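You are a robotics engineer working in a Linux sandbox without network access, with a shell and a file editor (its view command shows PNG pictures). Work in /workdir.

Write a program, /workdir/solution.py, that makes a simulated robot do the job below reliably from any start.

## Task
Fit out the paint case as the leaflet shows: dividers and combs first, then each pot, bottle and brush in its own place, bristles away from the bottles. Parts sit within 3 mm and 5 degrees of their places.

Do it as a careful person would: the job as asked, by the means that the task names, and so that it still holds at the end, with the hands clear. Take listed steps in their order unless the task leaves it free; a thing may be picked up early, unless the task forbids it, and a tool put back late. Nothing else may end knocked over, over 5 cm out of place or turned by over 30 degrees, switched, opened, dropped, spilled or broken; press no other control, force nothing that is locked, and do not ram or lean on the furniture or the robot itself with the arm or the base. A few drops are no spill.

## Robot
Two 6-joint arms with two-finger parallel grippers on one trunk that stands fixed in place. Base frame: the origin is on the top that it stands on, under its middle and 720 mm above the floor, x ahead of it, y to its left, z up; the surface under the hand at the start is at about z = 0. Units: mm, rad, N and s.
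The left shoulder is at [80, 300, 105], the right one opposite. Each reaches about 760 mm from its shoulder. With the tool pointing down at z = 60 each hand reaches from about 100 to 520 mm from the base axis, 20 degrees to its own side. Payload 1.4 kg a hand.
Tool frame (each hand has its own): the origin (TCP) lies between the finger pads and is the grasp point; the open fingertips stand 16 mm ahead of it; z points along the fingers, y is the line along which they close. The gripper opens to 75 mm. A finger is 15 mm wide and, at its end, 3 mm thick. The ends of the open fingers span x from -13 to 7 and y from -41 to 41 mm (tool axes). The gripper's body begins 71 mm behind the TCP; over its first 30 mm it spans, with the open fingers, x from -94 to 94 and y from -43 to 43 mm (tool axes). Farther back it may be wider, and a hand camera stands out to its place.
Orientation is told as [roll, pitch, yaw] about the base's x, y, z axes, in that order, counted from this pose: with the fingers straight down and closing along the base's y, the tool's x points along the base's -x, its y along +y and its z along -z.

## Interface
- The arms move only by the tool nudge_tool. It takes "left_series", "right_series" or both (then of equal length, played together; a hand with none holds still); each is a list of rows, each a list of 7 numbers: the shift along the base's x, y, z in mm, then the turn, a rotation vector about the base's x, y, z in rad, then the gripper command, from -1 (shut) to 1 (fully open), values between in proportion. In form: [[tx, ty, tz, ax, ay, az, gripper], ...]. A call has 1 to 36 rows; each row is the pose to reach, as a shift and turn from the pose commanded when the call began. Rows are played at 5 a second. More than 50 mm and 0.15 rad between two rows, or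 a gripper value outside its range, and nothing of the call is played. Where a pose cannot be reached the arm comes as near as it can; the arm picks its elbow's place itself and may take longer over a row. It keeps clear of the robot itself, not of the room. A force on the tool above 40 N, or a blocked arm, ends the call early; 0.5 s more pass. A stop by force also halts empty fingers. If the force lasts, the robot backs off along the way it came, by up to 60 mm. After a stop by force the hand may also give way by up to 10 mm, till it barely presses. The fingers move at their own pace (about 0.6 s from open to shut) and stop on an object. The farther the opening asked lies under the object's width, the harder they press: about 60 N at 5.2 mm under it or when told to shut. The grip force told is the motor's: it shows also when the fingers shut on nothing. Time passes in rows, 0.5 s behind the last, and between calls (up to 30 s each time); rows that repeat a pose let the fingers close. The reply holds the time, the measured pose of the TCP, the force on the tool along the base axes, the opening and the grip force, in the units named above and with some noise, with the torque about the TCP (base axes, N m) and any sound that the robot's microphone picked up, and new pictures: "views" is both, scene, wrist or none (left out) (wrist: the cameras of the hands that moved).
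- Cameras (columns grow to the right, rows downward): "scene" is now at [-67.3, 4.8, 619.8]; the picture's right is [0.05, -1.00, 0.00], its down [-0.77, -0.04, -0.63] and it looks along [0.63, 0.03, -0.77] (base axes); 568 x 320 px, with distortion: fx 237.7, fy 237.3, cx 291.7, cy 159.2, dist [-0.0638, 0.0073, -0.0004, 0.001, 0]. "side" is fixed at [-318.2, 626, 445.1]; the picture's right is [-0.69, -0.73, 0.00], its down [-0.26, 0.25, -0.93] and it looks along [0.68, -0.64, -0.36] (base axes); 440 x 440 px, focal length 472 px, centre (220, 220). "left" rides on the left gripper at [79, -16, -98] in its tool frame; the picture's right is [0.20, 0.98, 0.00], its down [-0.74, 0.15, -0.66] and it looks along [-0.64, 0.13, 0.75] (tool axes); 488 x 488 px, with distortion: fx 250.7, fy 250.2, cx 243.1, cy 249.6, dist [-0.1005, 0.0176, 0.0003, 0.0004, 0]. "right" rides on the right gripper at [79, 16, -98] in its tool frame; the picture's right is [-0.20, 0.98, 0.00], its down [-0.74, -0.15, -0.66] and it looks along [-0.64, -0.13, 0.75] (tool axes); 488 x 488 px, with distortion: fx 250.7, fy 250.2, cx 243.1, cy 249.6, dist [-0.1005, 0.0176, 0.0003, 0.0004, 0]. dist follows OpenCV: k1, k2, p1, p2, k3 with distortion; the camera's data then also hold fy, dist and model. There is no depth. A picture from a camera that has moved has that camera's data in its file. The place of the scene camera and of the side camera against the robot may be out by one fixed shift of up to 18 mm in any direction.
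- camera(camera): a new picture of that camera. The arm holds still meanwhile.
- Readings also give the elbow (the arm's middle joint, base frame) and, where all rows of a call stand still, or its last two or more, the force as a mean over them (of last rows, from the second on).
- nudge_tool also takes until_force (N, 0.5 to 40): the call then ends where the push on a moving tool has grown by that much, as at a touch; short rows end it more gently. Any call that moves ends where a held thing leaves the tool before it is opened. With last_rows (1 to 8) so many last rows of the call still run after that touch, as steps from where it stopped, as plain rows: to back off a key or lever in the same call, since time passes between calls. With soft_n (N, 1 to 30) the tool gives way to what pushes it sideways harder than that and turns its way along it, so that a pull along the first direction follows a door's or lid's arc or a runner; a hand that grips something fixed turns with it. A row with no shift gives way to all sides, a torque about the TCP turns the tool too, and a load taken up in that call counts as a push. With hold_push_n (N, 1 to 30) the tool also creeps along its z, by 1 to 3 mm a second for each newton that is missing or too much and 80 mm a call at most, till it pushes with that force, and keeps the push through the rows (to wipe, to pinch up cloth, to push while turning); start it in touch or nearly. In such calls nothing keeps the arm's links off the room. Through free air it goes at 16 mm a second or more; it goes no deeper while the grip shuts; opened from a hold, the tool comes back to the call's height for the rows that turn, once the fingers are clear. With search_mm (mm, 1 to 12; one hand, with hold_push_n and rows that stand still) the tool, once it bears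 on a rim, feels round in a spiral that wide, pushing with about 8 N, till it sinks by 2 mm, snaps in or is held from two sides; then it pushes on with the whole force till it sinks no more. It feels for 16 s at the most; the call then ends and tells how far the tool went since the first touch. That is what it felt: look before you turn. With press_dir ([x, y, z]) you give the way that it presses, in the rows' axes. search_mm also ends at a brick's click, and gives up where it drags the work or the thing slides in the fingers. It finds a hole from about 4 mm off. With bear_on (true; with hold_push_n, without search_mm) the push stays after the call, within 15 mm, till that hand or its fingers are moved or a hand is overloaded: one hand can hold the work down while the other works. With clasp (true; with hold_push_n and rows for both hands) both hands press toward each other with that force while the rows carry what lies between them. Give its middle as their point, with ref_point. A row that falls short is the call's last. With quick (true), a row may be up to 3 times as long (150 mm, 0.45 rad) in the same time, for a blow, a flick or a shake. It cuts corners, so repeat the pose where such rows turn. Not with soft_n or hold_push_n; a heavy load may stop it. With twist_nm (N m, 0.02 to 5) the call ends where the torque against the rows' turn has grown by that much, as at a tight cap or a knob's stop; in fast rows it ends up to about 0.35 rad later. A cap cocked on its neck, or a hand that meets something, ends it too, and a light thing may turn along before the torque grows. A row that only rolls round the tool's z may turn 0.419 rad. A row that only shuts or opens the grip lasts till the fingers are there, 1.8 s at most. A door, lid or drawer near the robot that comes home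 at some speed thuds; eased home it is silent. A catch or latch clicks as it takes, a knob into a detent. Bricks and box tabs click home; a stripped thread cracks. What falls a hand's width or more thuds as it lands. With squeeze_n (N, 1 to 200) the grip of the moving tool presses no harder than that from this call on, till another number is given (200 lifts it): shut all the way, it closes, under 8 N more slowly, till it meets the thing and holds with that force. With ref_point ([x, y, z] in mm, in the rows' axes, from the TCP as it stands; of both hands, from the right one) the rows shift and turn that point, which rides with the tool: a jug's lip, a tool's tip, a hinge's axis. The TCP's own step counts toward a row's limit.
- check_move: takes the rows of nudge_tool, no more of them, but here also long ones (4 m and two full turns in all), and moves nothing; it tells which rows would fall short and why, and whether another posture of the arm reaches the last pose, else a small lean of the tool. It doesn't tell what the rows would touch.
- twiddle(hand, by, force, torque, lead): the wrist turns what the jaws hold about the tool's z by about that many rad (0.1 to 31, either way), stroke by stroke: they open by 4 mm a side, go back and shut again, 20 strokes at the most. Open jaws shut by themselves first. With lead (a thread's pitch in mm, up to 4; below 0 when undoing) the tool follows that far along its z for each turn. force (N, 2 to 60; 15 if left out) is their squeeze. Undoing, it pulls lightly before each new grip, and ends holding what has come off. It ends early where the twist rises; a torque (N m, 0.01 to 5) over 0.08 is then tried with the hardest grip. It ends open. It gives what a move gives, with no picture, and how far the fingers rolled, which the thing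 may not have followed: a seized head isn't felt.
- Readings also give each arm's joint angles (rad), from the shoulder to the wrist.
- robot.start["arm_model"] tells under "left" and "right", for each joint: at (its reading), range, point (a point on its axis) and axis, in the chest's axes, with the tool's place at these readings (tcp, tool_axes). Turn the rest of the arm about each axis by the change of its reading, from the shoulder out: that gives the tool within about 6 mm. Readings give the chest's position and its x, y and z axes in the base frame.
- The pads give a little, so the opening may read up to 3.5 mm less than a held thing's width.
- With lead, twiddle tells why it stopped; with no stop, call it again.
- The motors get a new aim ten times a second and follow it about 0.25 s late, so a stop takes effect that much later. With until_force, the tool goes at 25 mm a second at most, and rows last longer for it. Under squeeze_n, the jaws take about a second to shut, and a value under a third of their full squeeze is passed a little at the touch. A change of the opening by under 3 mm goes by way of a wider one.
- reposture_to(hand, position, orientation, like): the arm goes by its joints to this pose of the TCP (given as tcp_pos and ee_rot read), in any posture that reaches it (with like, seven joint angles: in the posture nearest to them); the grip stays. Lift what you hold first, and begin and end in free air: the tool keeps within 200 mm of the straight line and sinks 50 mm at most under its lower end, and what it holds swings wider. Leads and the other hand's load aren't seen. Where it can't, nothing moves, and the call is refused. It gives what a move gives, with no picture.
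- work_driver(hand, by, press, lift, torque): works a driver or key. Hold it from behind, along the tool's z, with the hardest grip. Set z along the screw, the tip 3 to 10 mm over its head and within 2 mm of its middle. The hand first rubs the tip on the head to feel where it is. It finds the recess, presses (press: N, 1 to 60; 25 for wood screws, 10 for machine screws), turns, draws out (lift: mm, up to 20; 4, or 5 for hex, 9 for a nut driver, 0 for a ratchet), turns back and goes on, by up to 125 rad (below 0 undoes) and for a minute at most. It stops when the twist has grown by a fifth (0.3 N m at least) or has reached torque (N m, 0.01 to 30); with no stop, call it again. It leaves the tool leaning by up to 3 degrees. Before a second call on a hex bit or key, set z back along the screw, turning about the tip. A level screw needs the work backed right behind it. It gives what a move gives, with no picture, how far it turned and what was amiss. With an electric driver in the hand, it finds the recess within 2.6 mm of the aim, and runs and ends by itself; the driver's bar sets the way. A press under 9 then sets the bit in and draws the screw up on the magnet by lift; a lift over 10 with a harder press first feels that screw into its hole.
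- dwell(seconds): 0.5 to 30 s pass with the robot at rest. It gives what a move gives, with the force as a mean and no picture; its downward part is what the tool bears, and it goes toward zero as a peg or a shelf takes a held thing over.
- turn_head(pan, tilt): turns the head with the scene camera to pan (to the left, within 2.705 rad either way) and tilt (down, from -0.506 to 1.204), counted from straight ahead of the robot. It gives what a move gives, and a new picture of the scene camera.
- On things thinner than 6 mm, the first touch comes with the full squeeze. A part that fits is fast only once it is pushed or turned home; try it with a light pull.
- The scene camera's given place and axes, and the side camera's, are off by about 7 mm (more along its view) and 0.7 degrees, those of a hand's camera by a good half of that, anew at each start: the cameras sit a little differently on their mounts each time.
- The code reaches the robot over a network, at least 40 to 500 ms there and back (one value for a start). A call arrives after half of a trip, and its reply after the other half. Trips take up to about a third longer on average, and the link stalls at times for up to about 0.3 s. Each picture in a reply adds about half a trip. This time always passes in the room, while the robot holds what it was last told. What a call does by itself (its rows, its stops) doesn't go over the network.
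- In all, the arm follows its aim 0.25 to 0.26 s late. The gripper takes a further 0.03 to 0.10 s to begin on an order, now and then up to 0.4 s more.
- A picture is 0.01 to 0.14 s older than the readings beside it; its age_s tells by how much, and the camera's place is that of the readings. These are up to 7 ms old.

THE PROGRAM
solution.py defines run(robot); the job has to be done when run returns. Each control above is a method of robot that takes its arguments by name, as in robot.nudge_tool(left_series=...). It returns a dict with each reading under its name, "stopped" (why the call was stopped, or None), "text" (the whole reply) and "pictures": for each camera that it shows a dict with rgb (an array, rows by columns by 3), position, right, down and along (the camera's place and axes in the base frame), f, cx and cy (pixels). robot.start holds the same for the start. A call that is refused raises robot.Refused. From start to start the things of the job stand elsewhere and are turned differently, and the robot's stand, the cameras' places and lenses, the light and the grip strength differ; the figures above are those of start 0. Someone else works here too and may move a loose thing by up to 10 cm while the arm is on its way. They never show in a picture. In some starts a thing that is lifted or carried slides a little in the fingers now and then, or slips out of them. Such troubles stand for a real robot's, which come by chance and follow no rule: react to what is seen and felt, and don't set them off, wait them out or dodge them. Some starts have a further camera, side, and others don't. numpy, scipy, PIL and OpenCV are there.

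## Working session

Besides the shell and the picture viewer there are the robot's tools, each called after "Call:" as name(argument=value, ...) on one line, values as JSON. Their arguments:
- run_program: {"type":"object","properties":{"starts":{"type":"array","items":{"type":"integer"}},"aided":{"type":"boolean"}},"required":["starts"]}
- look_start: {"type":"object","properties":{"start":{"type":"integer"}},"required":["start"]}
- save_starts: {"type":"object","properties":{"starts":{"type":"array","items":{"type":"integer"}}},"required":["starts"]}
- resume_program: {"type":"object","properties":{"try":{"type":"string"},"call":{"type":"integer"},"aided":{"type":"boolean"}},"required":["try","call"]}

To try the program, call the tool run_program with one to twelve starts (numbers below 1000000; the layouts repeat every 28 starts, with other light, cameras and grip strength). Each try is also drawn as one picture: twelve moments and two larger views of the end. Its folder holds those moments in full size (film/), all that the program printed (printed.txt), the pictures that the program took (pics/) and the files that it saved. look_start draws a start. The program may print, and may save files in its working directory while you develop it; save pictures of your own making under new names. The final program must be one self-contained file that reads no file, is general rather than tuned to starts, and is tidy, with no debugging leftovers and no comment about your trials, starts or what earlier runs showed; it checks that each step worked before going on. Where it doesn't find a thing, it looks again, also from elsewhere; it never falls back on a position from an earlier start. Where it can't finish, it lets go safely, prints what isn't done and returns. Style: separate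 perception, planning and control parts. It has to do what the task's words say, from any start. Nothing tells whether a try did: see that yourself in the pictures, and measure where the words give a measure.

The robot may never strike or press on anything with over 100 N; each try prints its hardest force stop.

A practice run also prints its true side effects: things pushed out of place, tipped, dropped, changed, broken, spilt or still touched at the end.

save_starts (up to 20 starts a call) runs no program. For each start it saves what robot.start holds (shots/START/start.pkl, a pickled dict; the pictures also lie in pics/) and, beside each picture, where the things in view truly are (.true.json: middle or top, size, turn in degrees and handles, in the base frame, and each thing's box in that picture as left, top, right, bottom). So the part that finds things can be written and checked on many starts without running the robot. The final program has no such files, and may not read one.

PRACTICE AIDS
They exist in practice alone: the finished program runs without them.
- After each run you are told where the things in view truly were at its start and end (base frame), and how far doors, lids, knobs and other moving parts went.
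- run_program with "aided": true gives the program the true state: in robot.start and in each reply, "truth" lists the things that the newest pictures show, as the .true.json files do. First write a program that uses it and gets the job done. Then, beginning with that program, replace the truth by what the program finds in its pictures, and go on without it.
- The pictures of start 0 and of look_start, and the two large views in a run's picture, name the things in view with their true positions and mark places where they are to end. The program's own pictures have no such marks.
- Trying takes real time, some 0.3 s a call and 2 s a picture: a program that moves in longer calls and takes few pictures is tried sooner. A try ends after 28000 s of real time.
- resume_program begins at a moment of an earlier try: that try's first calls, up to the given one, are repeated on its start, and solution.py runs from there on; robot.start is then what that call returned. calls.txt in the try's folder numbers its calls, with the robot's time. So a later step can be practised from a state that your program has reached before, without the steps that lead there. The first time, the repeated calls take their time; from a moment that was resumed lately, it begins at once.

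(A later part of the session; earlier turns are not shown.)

```bash
cd /workdir && wc -l src/* dev/*.py && cat src/10_geometry* src/20_shapes* src/30_models*
```

```text
   179 src/10_geometry.py
   158 src/20_shapes.py
   149 src/30_models.py
   183 src/40_view.py
   192 src/45_locate.py
    69 src/50_calibration.py
   103 src/55_world.py
   273 src/60_planning.py
   123 src/70_control.py
   236 src/80_job.py
    27 dev/ba_case.py
    66 dev/ba_parts.py
    17 dev/cal_arm.py
    41 dev/cal_arm2.py
    61 dev/cal_case.py
    63 dev/cal_finger.py
    55 dev/cal_finger2.py
     9 dev/e1.py
    42 dev/exp_base.py
   110 dev/exp_dither.py
    58 dev/hooks.py
    49 dev/kin.py
    28 dev/leaf.py
    16 dev/lib.py
    12 dev/mont.py
    15 dev/ov.py
    20 dev/show.py
    20 dev/stiff.py
    24 dev/t.py
     9 dev/t2.py
    19 dev/t3.py
     8 dev/t4.py
   104 dev/vis.py
    11 dev/zoom.py
  2549 total
"""Fits out the paint case: dividers, combs, pots, bottles and brushes.

Parts of the program:
  geometry    frames, the arm's kinematics and the shapes of the things
  perception  finds the things in pictures and calibrates the arms on the case
  planning    chooses hands, grips, viewpoints and clear paths
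  control     moves the arms, grips, and feels the parts into their places
  job         the order of work, its checks and its second attempts

Units are mm, rad and N. Poses are 4 x 4 matrices. The case's frame has its origin
under its middle, x towards its back wall and y to the left.
"""
import collections
import itertools

import cv2
import numpy as np
from scipy.optimize import least_squares
from scipy.spatial import ConvexHull, cKDTree
from scipy.spatial.transform import Rotation

# =============================================================================
# Geometry: frames
# =============================================================================

X, Y, Z = np.eye(3)
RANDOM = np.random.default_rng(0)


def rot(vector):
    """The rotation matrix of a rotation vector."""
    return cv2.Rodrigues(np.asarray(vector, float))[0]


def rotvec(matrix):
    return Rotation.from_matrix(matrix[:3, :3]).as_rotvec()


def frame(position=(0, 0, 0), rotation=np.eye(3)):
    pose = np.eye(4)
    pose[:3, :3], pose[:3, 3] = rotation, position
    return pose


def planar(x, y, yaw=0.0, z=0.0):
    return frame((x, y, z), rot(yaw * Z))


def heading(pose):
    return np.arctan2(pose[1, 0] - pose[0, 1], pose[0, 0] + pose[1, 1])


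def inverse(pose):
    return frame(-pose[:3, :3].T @ pose[:3, 3], pose[:3, :3].T)


def apply(pose, points):
    return np.asarray(points) @ pose[:3, :3].T + pose[:3, 3]


def twist(motion, pivot=(0, 0, 0)):
    """A shift motion[:3] and a turn motion[3:] about the pivot."""
    turn = rot(motion[3:])
    return frame(np.add(pivot, motion[:3]) - turn @ pivot, turn)


def difference(a, b):
    """Shift and rotation vector that lead from pose a to pose b."""
    return np.r_[b[:3, 3] - a[:3, 3], rotvec(b[:3, :3] @ a[:3, :3].T)]


def between(a, b, share):
    return twist(difference(a, b) * share, a[:3, 3]) @ a


def raised(pose, height):
    return frame(height * Z) @ pose


def levelled(pose, height):
    return planar(*pose[:2, 3], heading(pose), height)


def norm(vectors):
    return np.sqrt(np.square(vectors).sum(-1))


def unit(vectors):
    return vectors / np.maximum(norm(vectors), 1e-9)[..., None]


def grid(*axes):
    return np.stack(np.meshgrid(*axes, indexing="ij"), -1).reshape(-1, len(axes)).astype(float)


def circle(count, phase=0.0):
    angles = phase + np.arange(count) * 2 * np.pi / count
    return np.c_[np.cos(angles), np.sin(angles), np.zeros(count)]


def spread(a, b, spacing):
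    """Evenly spaced points on the line from a to b, short of its ends."""
    a, b = np.asarray(a, float), np.asarray(b, float)
    count = max(1, int(norm(b - a) / spacing))
    return a + (b - a) * ((np.arange(count) + 0.5) / count)[:, None]


# =============================================================================
# Geometry: the arms (the right one mirrors the left one)
# =============================================================================

HANDS = ("left", "right")
MIRROR = {"left": np.eye(4), "right": np.diag([1.0, -1, 1, 1])}
ARM_BASE = np.array([60.0, 300, 105])
SHOULDER_OUT, UPPER_ARM, FOREARM, ELBOW_BEND, WRIST_LINK = 20.0, 264.0, 252.3, 0.24, 74.0
TCP_FROM_WRIST = np.array([44.0, 0, 166.3])
JOINT_RANGE = np.array([[-2.583, 3.019], [-1.536, 2.059], [0.3, 3.054],
                        [-1.536, 1.536], [0.035, 3.107], [-2.059, 2.059]])
JOINT_STIFFNESS = np.array([80.0, 80, 80, 10, 10, 10]) * 1000  # N mm / rad
JOINT_PLAY = np.array([4, 9, 5, 4.5, 5.5, 5.5]) / 1000  # how far friction lets a joint trail its aim
HOME = np.array([0, 0.45, 1.29, 1.41, np.pi / 2, 0])
FULL_OPENING = 75.0
POINTING_DOWN = np.diag([-1.0, 1, -1])
CAMERA_MOUNT = {"left": frame((78.62, -16.31, -97.6), rot((-0.5995, -0.4881, 1.3036))),
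                "right": frame((78.62, 16.31, -97.6), rot((-0.5149, -0.6325, 1.6899)))}


def chain(q, hand):
    """The tool's pose, and a point on each joint's axis."""
    swing = rot(-q[0] * Z)
    pitch = np.cumsum(q[1:4]) - (0, ELBOW_BEND, 0)
    links = np.c_[np.sin(pitch), np.zeros(3), np.cos(pitch)] * [[UPPER_ARM], [FOREARM], [WRIST_LINK]]
    joints = ARM_BASE + np.cumsum(np.vstack([0 * X, SHOULDER_OUT * X, links, 0 * X]), 0) @ swing.T
    turn = swing @ rot(pitch[2] * Y) @ rot((np.pi / 2 - q[4]) * X) @ rot(-q[5] * Z)
    mirror = MIRROR[hand]
    return mirror @ frame(joints[5] + turn @ TCP_FROM_WRIST, turn) @ mirror, apply(mirror, joints)


def forward(q, hand):
    return chain(q, hand)[0]


def jacobian(q, hand, point):
    """The motion of the tool about a point in its frame, for each joint."""
    here = forward(q, hand) @ frame(point)
    return np.array([difference(here, forward(q + 1e-4 * e, hand) @ frame(point)) for e in np.eye(6)]).T / 1e-4


def joint_angles(pose, hand):
    """The elbow-up posture for a tool pose, or None beyond the arm's length."""
    pose = MIRROR[hand] @ pose @ MIRROR[hand]
    across, along = pose[:3, 0], pose[:3, 2]
    wrist = pose[:3, 3] - pose[:3, :3] @ TCP_FROM_WRIST - ARM_BASE
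    azimuth = np.arctan2(wrist[1], wrist[0])
    outward = np.array([np.cos(azimuth), np.sin(azimuth), 0])
    sideways = np.array([-outward[1], outward[0], 0])
    pitch = np.arctan2(along @ outward, along[2]) % (2 * np.pi)
    front = np.sin(pitch) * Z - np.cos(pitch) * outward
    u = wrist @ outward - SHOULDER_OUT - WRIST_LINK * np.sin(pitch)
    v = wrist[2] - WRIST_LINK * np.cos(pitch)
    cosine = (u * u + v * v - UPPER_ARM ** 2 - FOREARM ** 2) / (2 * UPPER_ARM * FOREARM)
    if abs(cosine) >= 1:
        return None
    bend = np.arccos(cosine)
    shoulder = np.arctan2(u, v) - np.arctan2(FOREARM * np.sin(bend), UPPER_ARM + FOREARM * cosine)
    elbow = bend + ELBOW_BEND
    return np.array([-azimuth, shoulder, elbow, pitch - shoulder - elbow,
                     np.arccos(np.clip(-along @ sideways, -1, 1)),
                     np.arctan2(-pose[:3, 1] @ front, -across @ front)])


def joint_margin(q):
    return -1.0 if q is None else min((q - JOINT_RANGE[:, 0]).min(), (JOINT_RANGE[:, 1] - q).min())


def hand_pose(position, yaw=0.0, lean=0.0, roll=0.0):
    """A pose with the fingers down, leaning towards the direction yaw."""
    return frame(position, rot(yaw * Z) @ rot(-lean * Y) @ rot(roll * X) @ POINTING_DOWN)


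# =============================================================================
# Geometry: shapes
# =============================================================================

class Solid:
    """A union of convex pieces, each given by its corners."""

    def __init__(self, corner_sets):
        self.corner_sets = [np.asarray(corners, float) for corners in corner_sets]
        faces = [np.unique(ConvexHull(corners).equations.round(6), axis=0) for corners in self.corner_sets]
        most = max(map(len, faces))
        self.planes = np.array([np.resize(planes, (most, 4)) for planes in faces])
        self.corners = np.vstack(self.corner_sets)
        low, high = self.corners.min(0), self.corners.max(0)
        self.middle, self.size = (low + high) / 2, high - low
        self.radius = norm(self.size) / 2
        self.paint = {}

    def painted(self, rule):
        """Colours the surface: rule is a colour's name, or gives one for each point (x, y, z)."""
        points = self.cloud(np.clip(self.radius / 12, 4, 20))
        names = np.array([rule if isinstance(rule, str) else rule(*point) for point in points])
        self.paint = {name: points[names == name] for name in dict.fromkeys(names) if name}
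        return self

    def distance(self, points):
        """Distance from the surface, negative inside; it errs on the short side."""
        levels = self.planes[..., :3] @ points.T + self.planes[..., 3:]
        return levels.max(1).min(0)

    def hides(self, eye, points, grow=-0.05):
        """Whether the solid, grown by so much, lies between the eye and each point."""
        rays, centre = points - eye, self.middle - eye
        hidden = centre @ centre - (rays @ centre) ** 2 / (rays * rays).sum(1) < (self.radius + 2 * grow + 1) ** 2
        if hidden.any():
            rate = self.planes[..., :3] @ rays[hidden].T
            room = grow - self.planes[..., :3] @ eye - self.planes[..., 3]
            reach = room[..., None] / np.where(np.abs(rate) < 1e-9, 1e-9, rate)
            enter = np.where(rate <= -1e-9, reach, -np.inf).max(1)
            leave = np.where(rate > -1e-9, reach, np.inf).min(1)
            hidden[hidden] = ((enter < leave) & (enter < 1) & (leave > 0)).any(0)
        return hidden

    def cloud(self, spacing):
        """Points that cover the edges and faces."""
        points = []
        for corners in self.corner_sets:
            for a, b, c in corners[ConvexHull(corners).simplices]:
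                steps = int(max(norm(b - a), norm(c - a), norm(c - b)) / spacing * 1.5) + 1
                weights = grid(*[np.linspace(0, 1, steps + 1)] * 2)
                points.append(a + weights[weights.sum(1) < 1.001] @ (b - a, c - a))
        points = np.vstack(points)
        points = np.vstack([self.corners, points[RANDOM.permutation(len(points))]])
        return points[np.unique(np.floor((points - self.middle) / spacing), axis=0, return_index=True)[1]]


class Blocks(Solid):
    """Boxes with boxes cut out of them, each as ((x0, x1), (y0, y1), (z0, z1))."""

    def __init__(self, boxes, cuts=(), rings=(), spacing=3.0):
        boxes, cuts = (np.array(b, float).reshape(-1, 3, 2) for b in (boxes, cuts))
        self.marks = [np.unique(np.r_[boxes[:, axis].ravel(), cuts[:, axis].ravel()]) for axis in range(3)]
        self.filled = np.zeros([len(marks) + 1 for marks in self.marks], bool)
        for group, value in ((boxes, True), (cuts, False)):
            for box in group:
                self.filled[tuple(slice(*(np.searchsorted(m, span) + 1)) for m, span in zip(self.marks, box))] = value
        super().__init__([grid(*box) for box in self._pieces()])
        rows = [(point, unit(b - a)) for a, b in self._edges() for point in spread(a, b, spacing)]
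        for x, y, z, radius in rings:
            rows += [((x, y, z) + radius * out, np.cross(Z, out)) for out in circle(36)]
        self.edge_points, self.edge_directions = np.array(rows).transpose(1, 0, 2)

    def _pieces(self):
        left = self.filled.copy()
        while left.any():
            low = np.array(np.unravel_index(left.argmax(), left.shape))
            high = low + 1
            for step in np.eye(3, dtype=int):
                while self.filled[tuple(map(slice, low, high + step))].all():
                    high = high + step
            left[tuple(map(slice, low, high))] = False
            yield [(marks[a - 1], marks[b - 1]) for marks, a, b in zip(self.marks, low, high)]

    def _edges(self):
        """The two ends of each edge: an odd number of the four cells round it is filled."""
        for a in range(3):
            b, c = (a + 1) % 3, (a + 2) % 3
            cells = self.filled.transpose(a, b, c)
            odd = cells[:, :-1, :-1] ^ cells[:, 1:, :-1] ^ cells[:, :-1, 1:] ^ cells[:, 1:, 1:]
            for j, k in np.ndindex(odd.shape[1:]):
                for ends in self.marks[a][np.flatnonzero(np.diff(odd[:, j, k]))].reshape(-1, 2):
                    edge = np.zeros((2, 3))
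                    edge[:, a], edge[:, b], edge[:, c] = ends, self.marks[b][j], self.marks[c][k]
                    yield edge

    def edges(self, eye):
        """Points and directions of the edges that the eye sees."""
        seen = ~self.hides(eye, self.edge_points)
        return self.edge_points[seen], self.edge_directions[seen]


class Turned(Solid):
    """A body of revolution, from convex runs of (radius, height), with the rings that show on it.

    Its axis is z, turned by the given rotation.
    """

    def __init__(self, runs, rings, turn=np.eye(3), spacing=2.5):
        super().__init__([np.vstack([r * circle(16) + z * Z for r, z in run]) @ turn.T for run in runs])
        self.runs, self.turn, self.spacing = runs, turn, spacing
        outward = [circle(max(16, int(2 * np.pi * radius / spacing))) for radius, _ in rings]
        self.ring_points = np.vstack([radius * out + z * Z for (radius, z), out in zip(rings, outward)])
        self.ring_directions = np.cross(Z, np.vstack(outward))

    def edges(self, eye):
        points, directions = [self.ring_points], [self.ring_directions]
        x, y, height = eye @ self.turn
        for run in self.runs:
            for (r0, z0), (r1, z1) in zip(run, run[1:]):
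                cosine = (r0 + (r1 - r0) / (z1 - z0) * (height - z0)) / max(np.hypot(x, y), 1e-6)
                for side in (-1, 1) if abs(cosine) < 1 else ():
                    out = circle(1, np.arctan2(y, x) + side * np.arccos(cosine))[0]
                    a, b = r0 * out + z0 * Z, r1 * out + z1 * Z
                    points.append(spread(a, b, self.spacing))
                    directions.append(np.tile(unit(b - a), (len(points[-1]), 1)))
        points, directions = np.vstack(points) @ self.turn.T, np.vstack(directions) @ self.turn.T
        seen = ~self.hides(eye, points)
        return points[seen], directions[seen]


class Group:
    """Several shapes, each with its pose, taken as one."""

    def __init__(self, members):
        self.members = members
        self.corner_sets = [apply(pose, corners) for shape, pose in members for corners in shape.corner_sets]
        low, high = np.vstack(self.corner_sets).min(0), np.vstack(self.corner_sets).max(0)
        self.middle, self.size, self.radius = (low + high) / 2, high - low, norm(high - low) / 2
        self.paint = {}
        for shape, pose in members:
            for name, points in shape.paint.items():
                self.paint[name] = np.vstack([self.paint.get(name, np.zeros((0, 3))), apply(pose, points)])

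    def hides(self, eye, points, grow=-0.05):
        hidden = np.zeros(len(points), bool)
        for shape, pose in self.members:
            back = inverse(pose)
            hidden[~hidden] = shape.hides(apply(back, eye), apply(back, points[~hidden]), grow)
        return hidden

    def edges(self, eye):
        found = [(pose, *shape.edges(apply(inverse(pose), eye))) for shape, pose in self.members]
        points = np.vstack([apply(pose, own) for pose, own, _ in found])
        directions = np.vstack([own @ pose[:3, :3].T for pose, _, own in found])
        seen = ~self.hides(eye, points)
        return points[seen], directions[seen]


# =============================================================================
# Geometry: the things of the job, and the robot's bulk
# =============================================================================

ANY = (-200, 200)
RIM, FLOOR, GROOVE_FLOOR, BLOCK_TOP = 44.0, 12.0, 6.0, 30.0
LONG_SLOT = 36.8
CROSS_SLOTS = (90, 45, 0, -45, -90)
GROOVES = (60, -35)
POT_CELLS = {"red": 113.6, "orange": 67.5, "yellow": 22.5, "green": -22.5, "blue": -67.5, "purple": -113.6}
BOTTLE_HOLES = {"brown": -8.1, "oil": -59.1}
BRUSH_NOTCHES = {"black": 3, "blue": -21, "green": -45, "red": -69}


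def about(middle, width):
    return middle - width / 2, middle + width / 2


def post(*levels):
    """An upright convex body from (x, y, z, radius) levels."""
    return np.vstack([(x, y, z) + radius * circle(12) for x, y, z, radius in levels])


CASE = Blocks([[(-95, 95), (-145, 145), (0, RIM)]],
              [[(-85, 85), (-88, 135), (FLOOR, 60)], [(17.8, 85), (-135, 135), (FLOOR, 60)],
               [(-85, 85), (-135, 135), (BLOCK_TOP, 60)], [about(LONG_SLOT, 5.8), (-139.4, 139.4), (FLOOR, 60)],
               *[[(17.8, 89.4), about(y, 5.8), (FLOOR, 60)] for y in CROSS_SLOTS],
               *[[(-81.4, 15.4), about(y, 12.8), (GROOVE_FLOOR, 60)] for y in GROOVES]],
              [(x, -111, BLOCK_TOP, 16.6) for x in BOTTLE_HOLES.values()]).painted("red wood")
LONG_DIVIDER = Blocks([[(-139, 139), (-2.5, 2.5), (0, 30)]],
                      [[about(x, 5.8), ANY, (14.6, 60)] for x in CROSS_SLOTS]).painted("pale wood")
SHORT_DIVIDER = Blocks([[(-33.5, 33.5), (-2.5, 2.5), (0, 30)]],
                       [[about(-18.5, 5.8), ANY, (-9, 15.4)]], spacing=2).painted("pale wood")
COMB = Blocks([[(-48, 48), (-6, 6), (0, 30)]],
              [[about(x, 11), ANY, (21, 60)] for x in (-36, -12, 12, 36)], spacing=2.5).painted("dark wood")
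STAND = Blocks([[(-30, 30), (-16, 16), (0, 13.5)]], [[ANY, (-3.4, 3.4), (5, 60)]]).painted("pale wood")
RACK_SLOTS = (72, 36, 0, -36, -72)
RACK = Blocks([[(-32, 32), (-84, 84), (0, 13.5)]],
              [[ANY, about(y, 6.8), (5, 60)] for y in RACK_SLOTS]).painted("wood")
BRUSH_SLOTS = (-54, -18, 18, 54)
BRUSH_RACK = Blocks([[(-58.3, 41.5), (-68, 68), (0, 5)], *[[about(x, 10), (-68, 68), (0, 20)] for x in (-53.3, 36.5)]],
                    [[ANY, about(y, 10), (15.6, 60)] for y in BRUSH_SLOTS]).painted("wood")


def pot_shape(colour):
    shape = Turned([[(18, 0), (18, 56)]], [(18, 0), (18, 43), (18, 56), (15, 56)])
    return shape.painted(lambda x, y, z: colour if z < 42 or np.hypot(x, y) < 14 else "black" if z > 44 else "")


def bottle_shape(colour, cap):
    shape = Turned([[(16, 0), (16, 48.5), (7.6, 60)], [(10.4, 60), (10.4, 74)]], [(16, 0), (10.4, 60), (10.4, 74)])
    return shape.painted(lambda x, y, z: cap if z > 61 else colour if z < 52 else "")


def brush_shape(colour=""):
    """Its axis is x, with the bristles towards +x."""
    neck = {"red": 1.4, "blue": 3.4, "black": 4.1}.get(colour, 2.8)
    shape = Turned([[(1.8, -95), (4.4, -70), (4.4, 44), (neck, 70)], [(neck, 70), (neck + 1, 78), (0.4, 95)]],
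                   [(1.8, -95), (4.4, 44), (neck, 70)], turn=rot(np.pi / 2 * Y))
    return shape.painted(lambda x, y, z: colour if x < 42 else "pale wood" if 72 < x < 88 else "")


def leaflet_shape():
    """The leaning sheet, with the origin under the middle of its foot."""
    sheet = Blocks([[(0, 1.5), (-210, 210), (0, 297)]], spacing=8).painted("white")
    return Group([(sheet, frame(rotation=rot(0.436 * Y)))])


LEAFLET = leaflet_shape()
LEAFLET_ROOM = Solid([[(x, y, z) for y in (-210, 210) for x, z in ((0, 0), (126, 270), (200, 0), (200, 270))]])

FINGER_LEVELS = ((15.5, -4, 2.6), (-12, -26, 7.4), (-50, -48, 24), (-62, -52, 26))  # z, far x, thickness
FINGERS = {side: Solid([[(x, side * y, z) for z, far, thick in levels for x in (far, 7) for y in (0, thick)]
                        for levels in (FINGER_LEVELS[:2], FINGER_LEVELS[1:])]) for side in (-1, 1)}
PALM = Solid([grid((-90, 9), (-48, 48), (-60, -85)), post((-44, 0, -85, 34), (-44, 0, -195, 34))])
TRUNK = Solid([post((0, 0, 0, 52), (0, 0, 50, 52), (0, 0, 105, 36)), post((0, 0, 100, 24), (-130, 0, 560, 24)),
               *[post((60, y, 0, 38), (60, y, 60, 38)) for y in (-300, 300)],
               *[grid((24, 96), about(y, 202), (0, 3)) for y in (-300, 300)]])
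WALL = Solid([grid((660, 900), (-900, 900), (0, 900))])
SHOULDERS = Solid([post((60, y, 45, 55), (60, y, 165, 60)) for y in (-300, 300)])


def gripper_shape(opening):
    fingers = [(shape, frame(side * opening / 2 * Y)) for side, shape in FINGERS.items()]
    return Group([*fingers, (PALM, np.eye(4))])


def arm_shape(q, hand):
    tool, joints = chain(q, hand)
    ball = np.vstack([np.eye(3), -np.eye(3), unit(grid(*[(-1, 1)] * 3))])
    ends = [*joints[:5], apply(tool, (-20, 0, -40))]
    return Solid([np.vstack([a + 48 * ball, b + 48 * ball]) for a, b in zip(ends, ends[1:])])


class Thing:
    """Something on the table. Its seat is its pose in its holder (a thing or an arm), or in the world."""

    def __init__(self, name, shape, turns=1):
        self.name, self.shape = name, shape
        self.symmetries = [planar(0, 0, 2 * np.pi * k / turns) for k in range(turns)]
        self.holder = self.seat = None

    @property
    def known(self):
        return self.seat is not None and (self.holder is None or self.holder.known)

    @property
    def pose(self):
        return self.seat if self.holder is None else self.holder.pose @ self.seat

    def put(self, pose, holder=None):
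        self.holder, self.seat = holder, pose if holder is None else inverse(holder.pose) @ pose


class Part(Thing):
    """A thing to be fitted.

    places: its pose in the case, or several to choose from. width and grips: how the fingers hold it.
    mouth: the height in the case of its origin as it begins to enter its place.
    """

    def __init__(self, name, kind, shape, places, turns, width, grips, mouth):
        super().__init__(name, shape, turns)
        self.kind, self.places, self.width, self.grips, self.mouth = kind, places, width, grips, mouth
        self.round = turns > 2
        self.bulk = shape.cloud(8)
        self.rest = -shape.corners[:, 2].min()
        self.place = places[0]


def leaflet_parts():
    """The parts in the order of the leaflet's steps."""
    across = np.pi / 2
    parts = [Part("long divider", "long", LONG_DIVIDER, [planar(LONG_SLOT, 0, across, FLOOR)], 2, 5,
                  [(x, 0, 28) for x in (-22.5, 22.5, -67.5, 67.5)], RIM)]
    parts += [Part(f"short divider {k + 1}", "short", SHORT_DIVIDER,
                   [planar(LONG_SLOT + 18.5, y, 0, FLOOR) for y in CROSS_SLOTS], 1, 5, [(3, 0, 29)], RIM)
              for k in range(5)]
    parts += [Part(f"comb {k + 1}", "comb", COMB, [planar(-33, y, 0, GROOVE_FLOOR) for y in GROOVES], 2, 12,
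                   [(0, 0, 26)], FLOOR) for k in range(2)]
    parts += [Part(f"{colour} pot", "pot", pot_shape(colour), [planar(62.1, y, 0, FLOOR)], 24, 36, [(0, 0, 52)], RIM)
              for colour, y in POT_CELLS.items()]
    parts += [Part(f"{colour} bottle", "bottle", bottle_shape(colour, cap), [planar(x, -111, 0, FLOOR)], 24, 32,
                   [(0, 0, 50)], BLOCK_TOP) for (colour, x), cap in zip(BOTTLE_HOLES.items(), ("black", "white"))]
    parts += [Part(f"{colour} brush", "brush", brush_shape(colour), [planar(x, 23.5, across, 31.4)], 1, 8.8,
                   [(-10, 0, 7)], 38.0) for colour, x in BRUSH_NOTCHES.items()]
    return parts
```

```bash
cd /workdir && cat src/40_view* src/45_locate*
```

```text
# =============================================================================
# Perception: pictures
# =============================================================================

# Hue (degrees), saturation and brightness ranges, with the table as grey of brightness 1.
COLOURS = {
    "red wood": ((9, 28), (0.15, 0.8), (0.35, 3.0)),
    "pale wood": ((25, 50), (0.18, 0.62), (0.45, 3.0)),
    "wood": ((16, 45), (0.2, 0.7), (0.5, 3.0)),
    "dark wood": ((-8, 34), (0.11, 0.75), (0.12, 0.9)),
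    "red": ((-16, 10), (0.28, 1.1), (0.25, 3.0)),
    "orange": ((17, 35), (0.4, 1.1), (0.5, 3.0)),
    "yellow": ((40, 66), (0.32, 1.1), (0.4, 3.0)),
    "green": ((85, 165), (0.18, 1.1), (0.2, 3.0)),
    "blue": ((205, 245), (0.26, 1.1), (0.25, 3.0)),
    "purple": ((258, 305), (0.2, 1.1), (0.25, 3.0)),
    "oil": ((32, 52), (0.33, 1.1), (0.45, 3.0)),
    "brown": ((-8, 34), (0.11, 1.1), (0.08, 0.9)),
    "black": (None, (-0.1, 0.3), (0.01, 0.66)),
    "white": (None, (-0.1, 0.24), (1.22, 9.0)),
    "grey": (None, (-0.1, 0.11), (0.62, 1.3)),
}
TABLE = grid(np.arange(0, 620, 12), np.arange(-700, 850, 12), [0])
LEVELS = 4
DIRECTIONS = 12


class View:
    """A picture, its camera, and the shapes (shape, pose) that stand in front of what is looked for."""

    def __init__(self, picture, pose, blinds=()):
        self.rgb, self.pose, self.blinds = picture["rgb"], pose, list(blinds)
        self.focal = np.array([picture["f"], picture.get("fy", picture["f"])])
        self.centre = np.array([picture["cx"], picture["cy"]])
        self.distortion = np.array(picture.get("dist", np.zeros(5)), float)
        self.size = np.array(self.rgb.shape[1::-1])
        self.tone = cv2.GaussianBlur(np.sqrt(self.rgb.astype(np.float32) + 8) * 16, (0, 0), 0.6)
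        self.free = np.ones((1, *self.rgb.shape[:2]), np.uint8)
        self.maps = {}

    def cover(self, shape, pose):
        """Rules out the pixels of a shape that is accounted for."""
        for corners in shape.corner_sets:
            pixels = self.project(apply(pose, (corners[:, None] + corners[::3]).reshape(-1, 3) / 2))
            pixels = np.vstack([pixels, self.project(apply(pose, corners))])
            if np.abs(pixels).max() < 1e4:
                outline = cv2.convexHull(np.rint(pixels).astype(np.int32))
                cv2.fillConvexPoly(self.free[0], outline, 0)
                cv2.polylines(self.free[0], [outline], True, 0, 2)

    @property
    def eye(self):
        return self.pose[:3, 3]

    def project(self, points):
        """Pixels of points; those outside the lens's field land far off the picture."""
        local = (points - self.eye) @ self.pose[:3, :3]
        depth = np.maximum(local[..., 2], 1e-3)
        x, y = local[..., 0] / depth, local[..., 1] / depth
        square = np.minimum(x * x + y * y, 3.5)
        k1, k2, p1, p2 = self.distortion[:4]
        gain = 1 + k1 * square + k2 * square * square
        near = square < 3.5
        bent = np.stack([x * gain + near * (2 * p1 * x * y + p2 * (square + 2 * x * x)),
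                         y * gain + near * (2 * p2 * x * y + p1 * (square + 2 * y * y))], -1)
        return np.clip(bent * self.focal + self.centre, -1e4, 1e4)

    def contains(self, pixels, border=3):
        return ((pixels > border) & (pixels < self.size - 1 - border)).all(-1)

    def sees(self, points):
        pixels = self.project(points)
        seen = self.contains(pixels) & (look_up(self.free, pixels) > 0)
        for shape, pose in self.blinds:
            back = inverse(pose)
            seen[seen] = ~shape.hides(apply(back, self.eye), apply(back, points[seen]), 2.0)
        return seen

    def normals(self, points, directions):
        """Pixels of edge points, the edges' normals there, and their length in pixels per mm."""
        pixels = self.project(points)
        along = (self.project(points + 0.05 * directions) - pixels) / 0.05
        return pixels, unit(along)[..., ::-1] * (1, -1), norm(along)

    def hsv(self):
        """Hue, saturation and brightness, balanced on the table's grey as it is lit around each pixel."""
        if "hsv" not in self.maps:
            smooth = cv2.GaussianBlur(self.rgb.astype(np.float32) + 1, (0, 0), 0.5)
            pixels = self.project(TABLE[self.sees(TABLE)])
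            grey = look_up(smooth[None], pixels)
            plain = grey.min(1) > 0.8 * grey.max(1)
            pixels, grey = pixels[plain], grey[plain]
            if len(grey) < 40:
                light = np.float32(125)
            else:
                cast = np.median(grey / grey.mean(1)[:, None], 0)
                light = (lighting(pixels, grey.mean(1), self.size)[..., None] * cast).astype(np.float32)
            self.maps["hsv"] = cv2.split(cv2.cvtColor(smooth / light, cv2.COLOR_RGB2HSV))
        return self.maps["hsv"]

    def colour(self, name, level=0):
        """How well each pixel has the colour, from 0 to 1; each level halves the sharpness."""
        if (name, level) not in self.maps:
            if level:
                match = cv2.GaussianBlur(self.colour(name, level - 1)[0], (0, 0), 0.9 * 2 ** (level - 1))
            else:
                (hue, saturation, value), (hues, saturations, values) = self.hsv(), COLOURS[name]
                match = within(saturation, saturations, 0.1) * within(np.log(value), np.log(values), 0.25)
                if hues:
                    match *= within((hue + 40) % 360 - 40, hues, 6)
            self.maps[name, level] = match.astype(np.float32)[None]
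        return self.maps[name, level]

    def edges(self, level=0):
        """For each direction, how clearly each pixel shows an edge across it, from 0 to 1."""
        if level not in self.maps:
            if level:
                wider = np.ones((2 ** (level - 1) + 1 | 1,) * 2)
                maps = [cv2.blur(cv2.dilate(layer, wider), (2 ** level + 1,) * 2) for layer in self.edges(level - 1)]
            else:
                gx, gy = (cv2.Sobel(self.tone, -1, *order) / 8 for order in ((1, 0), (0, 1)))
                xx, xy, yy = (gx * gx).mean(2), (gx * gy).mean(2), (gy * gy).mean(2)
                maps = []
                for c, s in circle(2 * DIRECTIONS)[:DIRECTIONS, :2].astype(np.float32):
                    across = np.maximum(xx * c * c + 2 * xy * c * s + yy * s * s, 0)
                    clear = np.maximum(np.sqrt(across) - 1.5 * np.sqrt(np.maximum(xx + yy - across, 0)) - 0.5, 0)
                    maps.append(cv2.GaussianBlur(clear / (clear + 4), (0, 0), 0.8))
            self.maps[level] = np.array(maps)
        return self.maps[level]


def lighting(pixels, brightness, size):
    """A smooth brightness over the whole picture that fits most of the samples."""
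    def terms(at):
        x, y = (2 * at / size - 1).T
        return np.c_[np.ones(len(x)), x, y, x * x, x * y, y * y]

    known, level = terms(pixels), np.log(brightness / np.median(brightness))
    fitted, stiffness = np.zeros(6), np.diag([0, 1, 1, 2, 2, 2])
    for _ in range(8):
        trust = 1 / (1 + ((level - known @ fitted) / 0.15) ** 2) ** 2
        fitted = np.linalg.solve((known.T * trust) @ known + stiffness, (known.T * trust) @ level)
    coarse = terms(grid(*[np.linspace(0, side, 24) for side in size])) @ fitted
    coarse = np.clip(coarse, *np.percentile(known @ fitted, (1, 99))).reshape(24, 24).T
    return cv2.resize(np.exp(coarse), tuple(size)) * np.median(brightness)


def within(values, span, softness):
    return np.clip(0.5 + np.minimum(values - span[0], span[1] - values) / softness, 0, 1)


def look_up(maps, pixels, layers=0):
    cells = np.clip(np.rint(pixels).astype(int), 0, np.array(maps.shape[2:0:-1]) - 1)
    return maps[layers, cells[..., 1], cells[..., 0]]


def sample(image, pixels):
    """The image at pixels given as rows x columns x 2."""
    return cv2.remap(image, pixels.astype(np.float32), None, cv2.INTER_LINEAR, borderMode=cv2.BORDER_REPLICATE)


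def find_edges(image, pixels, normals, reach, rising=False):
    """Offset along each normal of the likeliest edge, and its strength (0 where there is none).

    With rising, only edges that get brighter along the normal count.
    """
    step = 0.5 if reach <= 4 else 1.0
    offsets = np.arange(-reach - 2 * step, reach + 2.1 * step, step)
    line = pixels[:, None] + offsets[:, None] * normals[:, None]
    along = normals[:, None, ::-1] * (1, -1)
    profile = np.mean([sample(image, line + shift * along) for shift in (-1.5, 0, 1.5)], 0)
    slope = (profile[:, 2:] - profile[:, :-2]) / (2 * step)
    strength = np.sqrt((slope ** 2).mean(2))
    before, middle, after = strength[:, :-2], strength[:, 1:-1], strength[:, 2:]
    peak = (middle >= before) & (middle > after) & (middle > 1.5)
    if rising:
        peak &= slope[:, 1:-1].sum(2) > 0
    merit = peak * middle / (middle + 5) * np.exp(-0.5 * (offsets[2:-2] / (0.7 * reach)) ** 2)
    best = np.arange(len(pixels)), merit.argmax(1)
    a, b, c, found = before[best], middle[best], after[best], peak[best]
    return offsets[2:-2][best[1]] + found * step * 0.5 * (a - c) / np.minimum(a - 2 * b + c, -1e-6), b * found


# =============================================================================
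# Perception: fitting shapes to pictures
# =============================================================================

Sighting = collections.namedtuple("Sighting", "pose edges colour score shown")
NOTHING = Sighting(None, 0.0, 0.0, 0.0, 0.0)


def thinned(count, most):
    return RANDOM.permutation(count)[:most]


def visible_edges(view, shape, pose):
    """The shape's edge points and directions, in its own frame, that the view should show."""
    points, directions = shape.edges(apply(inverse(pose), view.eye))
    placed = apply(pose, points)
    length = view.normals(placed, directions @ pose[:3, :3].T)[2]
    keep = view.sees(placed) & (length * norm(placed - view.eye) > 0.2 * view.focal[0])
    return points[keep], directions[keep]


class Pattern:
    """What a view should show of a shape near a pose: edges, coloured points, and points just outside."""

    def __init__(self, view, shape, pose, most=120):
        self.view, self.pose, self.pivot = view, pose, shape.middle
        eye = apply(inverse(pose), view.eye)
        points, directions = visible_edges(view, shape, pose)
        beside = unit(np.cross(directions, points - eye)) * max(4, 2.5 * norm(shape.middle - eye) / view.focal[0])
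        outside = np.vstack([points + beside, points - beside])
        outside = outside[~shape.hides(eye, 3 * outside - 2 * eye, 1.5) & view.sees(apply(pose, outside))]
        self.outside = outside[thinned(len(outside), most // 2)]
        kept = thinned(len(points), most)
        self.points, self.directions = points[kept], directions[kept]
        facing = {name: own[~shape.hides(eye, own)] for name, own in shape.paint.items()}
        seen = {name: own[view.sees(apply(pose, own))] for name, own in facing.items()}
        total = sum(map(len, seen.values()))
        self.shown = total / max(1, sum(map(len, facing.values())))
        self.paint = {name: (len(own) / total, own[thinned(len(own), most // 2)])
                      for name, own in seen.items() if len(own)}
        self.enough = len(points) >= 12 and len(outside) > 0

    def score(self, motions, level):
        """Agreement of edges, of colours, and of the table around, for each motion of the shape in its own frame."""
        view = self.view
        turns = (self.pose[:3, :3] @ Rotation.from_rotvec(motions[:, 3:]).as_matrix()).transpose(0, 2, 1)
        origins = apply(self.pose, motions[:, None, :3] + self.pivot)

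        def pixels(points):
            return view.project((points - self.pivot) @ turns + origins)

        def share(maps, at, layers=0):
            return (look_up(maps, at, layers) * view.contains(at, 0)).mean(1)

        at = pixels(self.points)
        along = pixels(self.points + 0.1 * self.directions) - at
        layers = np.rint(np.arctan2(-along[..., 0], along[..., 1]) / np.pi * DIRECTIONS).astype(int) % DIRECTIONS
        around, colour = pixels(self.outside), np.zeros(len(motions))
        for name, (weight, points) in self.paint.items():
            maps = view.colour(name, level)
            colour += weight * (share(maps, pixels(points)) - 0.5 * share(maps, around))
        return share(view.edges(level), at, layers), colour, 0.3 * share(view.colour("grey", level), around)


def search(view, shape, pose, doubt, modes=6):
    """The likeliest few motions (own frame) of a shape whose pose is known to within doubt, best first."""
    pattern = Pattern(view, shape, pose)
    if not pattern.enough:
        return []
    pixels_per_mm = view.focal[0] / np.median(norm(apply(pose, pattern.points) - view.eye))
    lever = np.r_[np.ones(3), np.full(3, 0.6 * shape.radius)]
    blur = (doubt * lever).max() * pixels_per_mm

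    def merit(steps, step):
        level = int(np.clip(np.log2(max(step * blur, 1) / 1.5), 0, LEVELS - 1))
        return sum(pattern.score(steps * doubt, level)) - 0.008 * (steps ** 2).sum(1)

    steps = 1.2 * RANDOM.normal(size=(int(np.clip(blur * 80, 200, 1500)), 6))
    steps, best = steps[np.argsort(-merit(steps, 0.3))], []
    while len(steps) and len(best) < modes:
        best.append(steps[0])
        steps = steps[norm((steps - steps[0]) * doubt * lever) * pixels_per_mm > max(0.5 * blur, 3)]
    best, step = np.array(best), 0.45
    while True:
        stride = np.minimum(step * blur / pixels_per_mm / (doubt * lever), 0.6)
        tries = best[:, None] + stride * RANDOM.normal(size=(len(best), 90, 6)) * np.linspace(0, 1.2, 90)[:, None]
        merits = merit(tries.reshape(-1, 6), step).reshape(len(best), -1)
        order = np.argsort(-merits.max(1))[:max(2, len(best) - 1)]
        best, step = tries[np.arange(len(best)), merits.argmax(1)][order], step * 0.6
        if step * blur < 0.6:
            return best[:2] * doubt


def edge_step(view, placed, directions, reach, basis, rising=False):
    """How edge points move across the picture with a twist in the basis, how far they should, and their weights."""
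    pixels, normals, _ = view.normals(placed, directions)
    offsets, strength = find_edges(view.tone, pixels, normals, reach, rising)
    slope = np.stack([((view.project(placed + 0.01 * axis) - pixels) * normals).sum(1) / 0.01
                      for axis in basis[:3, :3].T], 1)
    rates = np.c_[slope, np.cross(apply(inverse(basis), placed), slope)]
    return rates, offsets, strength / (strength + 5) * view.contains(pixels)


def robust_step(rates, offsets, weights, motion, doubt, reach):
    """The change of a motion that fits the edges, with the motion's size held by its doubt."""
    step = np.zeros(len(motion))
    for scale in (0.7, 0.4, 0.3, 0.3):
        trust = weights / (1 + ((offsets - rates @ step) / max(0.6, reach * scale)) ** 2) ** 2
        step = np.linalg.solve((rates.T * trust) @ rates + np.diag(doubt ** -2.0),
                               (rates.T * trust) @ offsets - motion / doubt ** 2)
    return step


def fit(view, shape, pose, doubt, motion):
    """Draws the shape's edges onto the picture's, beginning with a motion from the pose."""
    for reaches in ((4, 3, 3), (2.5, 2, 2, 1.5)):
        points, directions = visible_edges(view, shape, pose @ twist(motion, shape.middle))
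        if len(points) < 12:
            return NOTHING
        for reach in reaches:
            now = pose @ twist(motion, shape.middle)
            basis = frame(apply(now, shape.middle), pose[:3, :3])
            rates, offsets, weights = edge_step(view, apply(now, points), directions @ now[:3, :3].T, reach, basis)
            motion = motion + robust_step(rates, offsets, weights, motion, doubt, reach)
    now = pose @ twist(motion, shape.middle)
    pattern = Pattern(view, shape, now, 400)
    if not pattern.enough:
        return NOTHING
    clear, colour, alone = np.ravel(pattern.score(np.zeros((1, 6)), 0))
    edges = np.mean((weights > 0) & (np.abs(offsets) < 1))
    score = clear + 0.5 * edges + colour + alone - 0.008 * ((motion / doubt) ** 2).sum() - 0.7 * (1 - pattern.shown)
    return Sighting(now, edges, colour, score, pattern.shown)


def locate(view, shape, pose, doubt):
    """The best sighting of a shape near a pose; doubt holds the six deviations in its own frame."""
    doubt = np.asarray(doubt, float)
    sightings = [fit(view, shape, pose, doubt, motion) for motion in search(view, shape, pose, doubt)]
    return best_of(sightings)


def best_of(sightings):
    return max([NOTHING, *sightings], key=lambda sighting: sighting.score)


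def hunches(view, shape, height, turns, area, count=16):
    """Poses on the table, within an area ((x0, x1), (y0, y1)), where the shape's colour has its footprint."""
    cell = 4.0
    colour = max(shape.paint, key=lambda name: len(shape.paint[name]))
    painted = shape.paint[colour]
    middle, tall = (painted.min(0) + painted.max(0)) / 2, np.ptp(painted[:, 2])
    xs, ys = (np.arange(*span, cell) for span in area)
    points = grid(xs, ys, [height + middle[2]])
    pixels, seen = view.project(points).reshape(len(xs), len(ys), 2), view.sees(points).reshape(len(xs), len(ys))
    match = seen * sample(view.colour(colour)[0], pixels)
    grey = np.where(seen, sample(view.colour("grey")[0], pixels), np.float32(0.5))
    smear = 10 + 0.4 * tall
    reach = int((norm(np.ptp(painted[:, :2], axis=0)) / 2 + smear + 14) / cell)
    around = grid(*[np.arange(-reach, reach + 1) * cell] * 2)
    footprint = cKDTree((painted - middle)[:, :2])
    yaws = np.arange(0, np.pi, np.clip(12 / shape.radius, 0.08, 0.3)) if turns <= 2 else np.zeros(1)
    scores = []
    for yaw in yaws:
        beyond = footprint.query(around @ rot(yaw * Z)[:2, :2])[0].reshape(2 * reach + 1, -1)
        inner, outer = (mask / mask.sum() for mask in (beyond < 7, (beyond > smear) & (beyond < smear + 14)))
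        filled = cv2.filter2D(match, -1, inner - 0.5 * outer, borderType=cv2.BORDER_CONSTANT)
        scores.append(filled * np.maximum(0.1 + cv2.filter2D(grey, -1, outer - 0.4 * inner), 0.02))
    scores, found = np.array(scores), []
    least = max(0.02, 0.2 * scores.max())
    while len(found) < count and scores.max() > least:
        k, i, j = np.unravel_index(scores.argmax(), scores.shape)
        found.append((xs[i], ys[j], yaws[k]))
        near = np.hypot(xs[:, None] - xs[i], ys - ys[j]) < max(25, 0.4 * shape.radius)
        scores[np.abs(np.sin(yaws - yaws[k])) < 0.45] *= ~near
    return [planar(x, y, yaw + flip, height) @ planar(*-middle[:2])
            for x, y, yaw in found for flip in ((0, np.pi) if turns == 1 else (0,))]


def hunt(view, shape, height, turns, area):
    """The best sighting of a shape that stands anywhere in an area of the table."""
    doubt = np.array([7, 7, 3, 0.008, 0.008, 0.1 if turns <= 2 else 0.001])

    def promise(pose):
        pattern = Pattern(view, shape, pose, 50)
        if not pattern.enough:
            return 0.0
        return sum(pattern.score(RANDOM.normal(size=(300, 6)) * doubt, 1)).max() + 0.7 * pattern.shown

    poses = sorted(hunches(view, shape, height, turns, area), key=promise, reverse=True)
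    return best_of([locate(view, shape, pose, doubt) for pose in poses[:4]])
```

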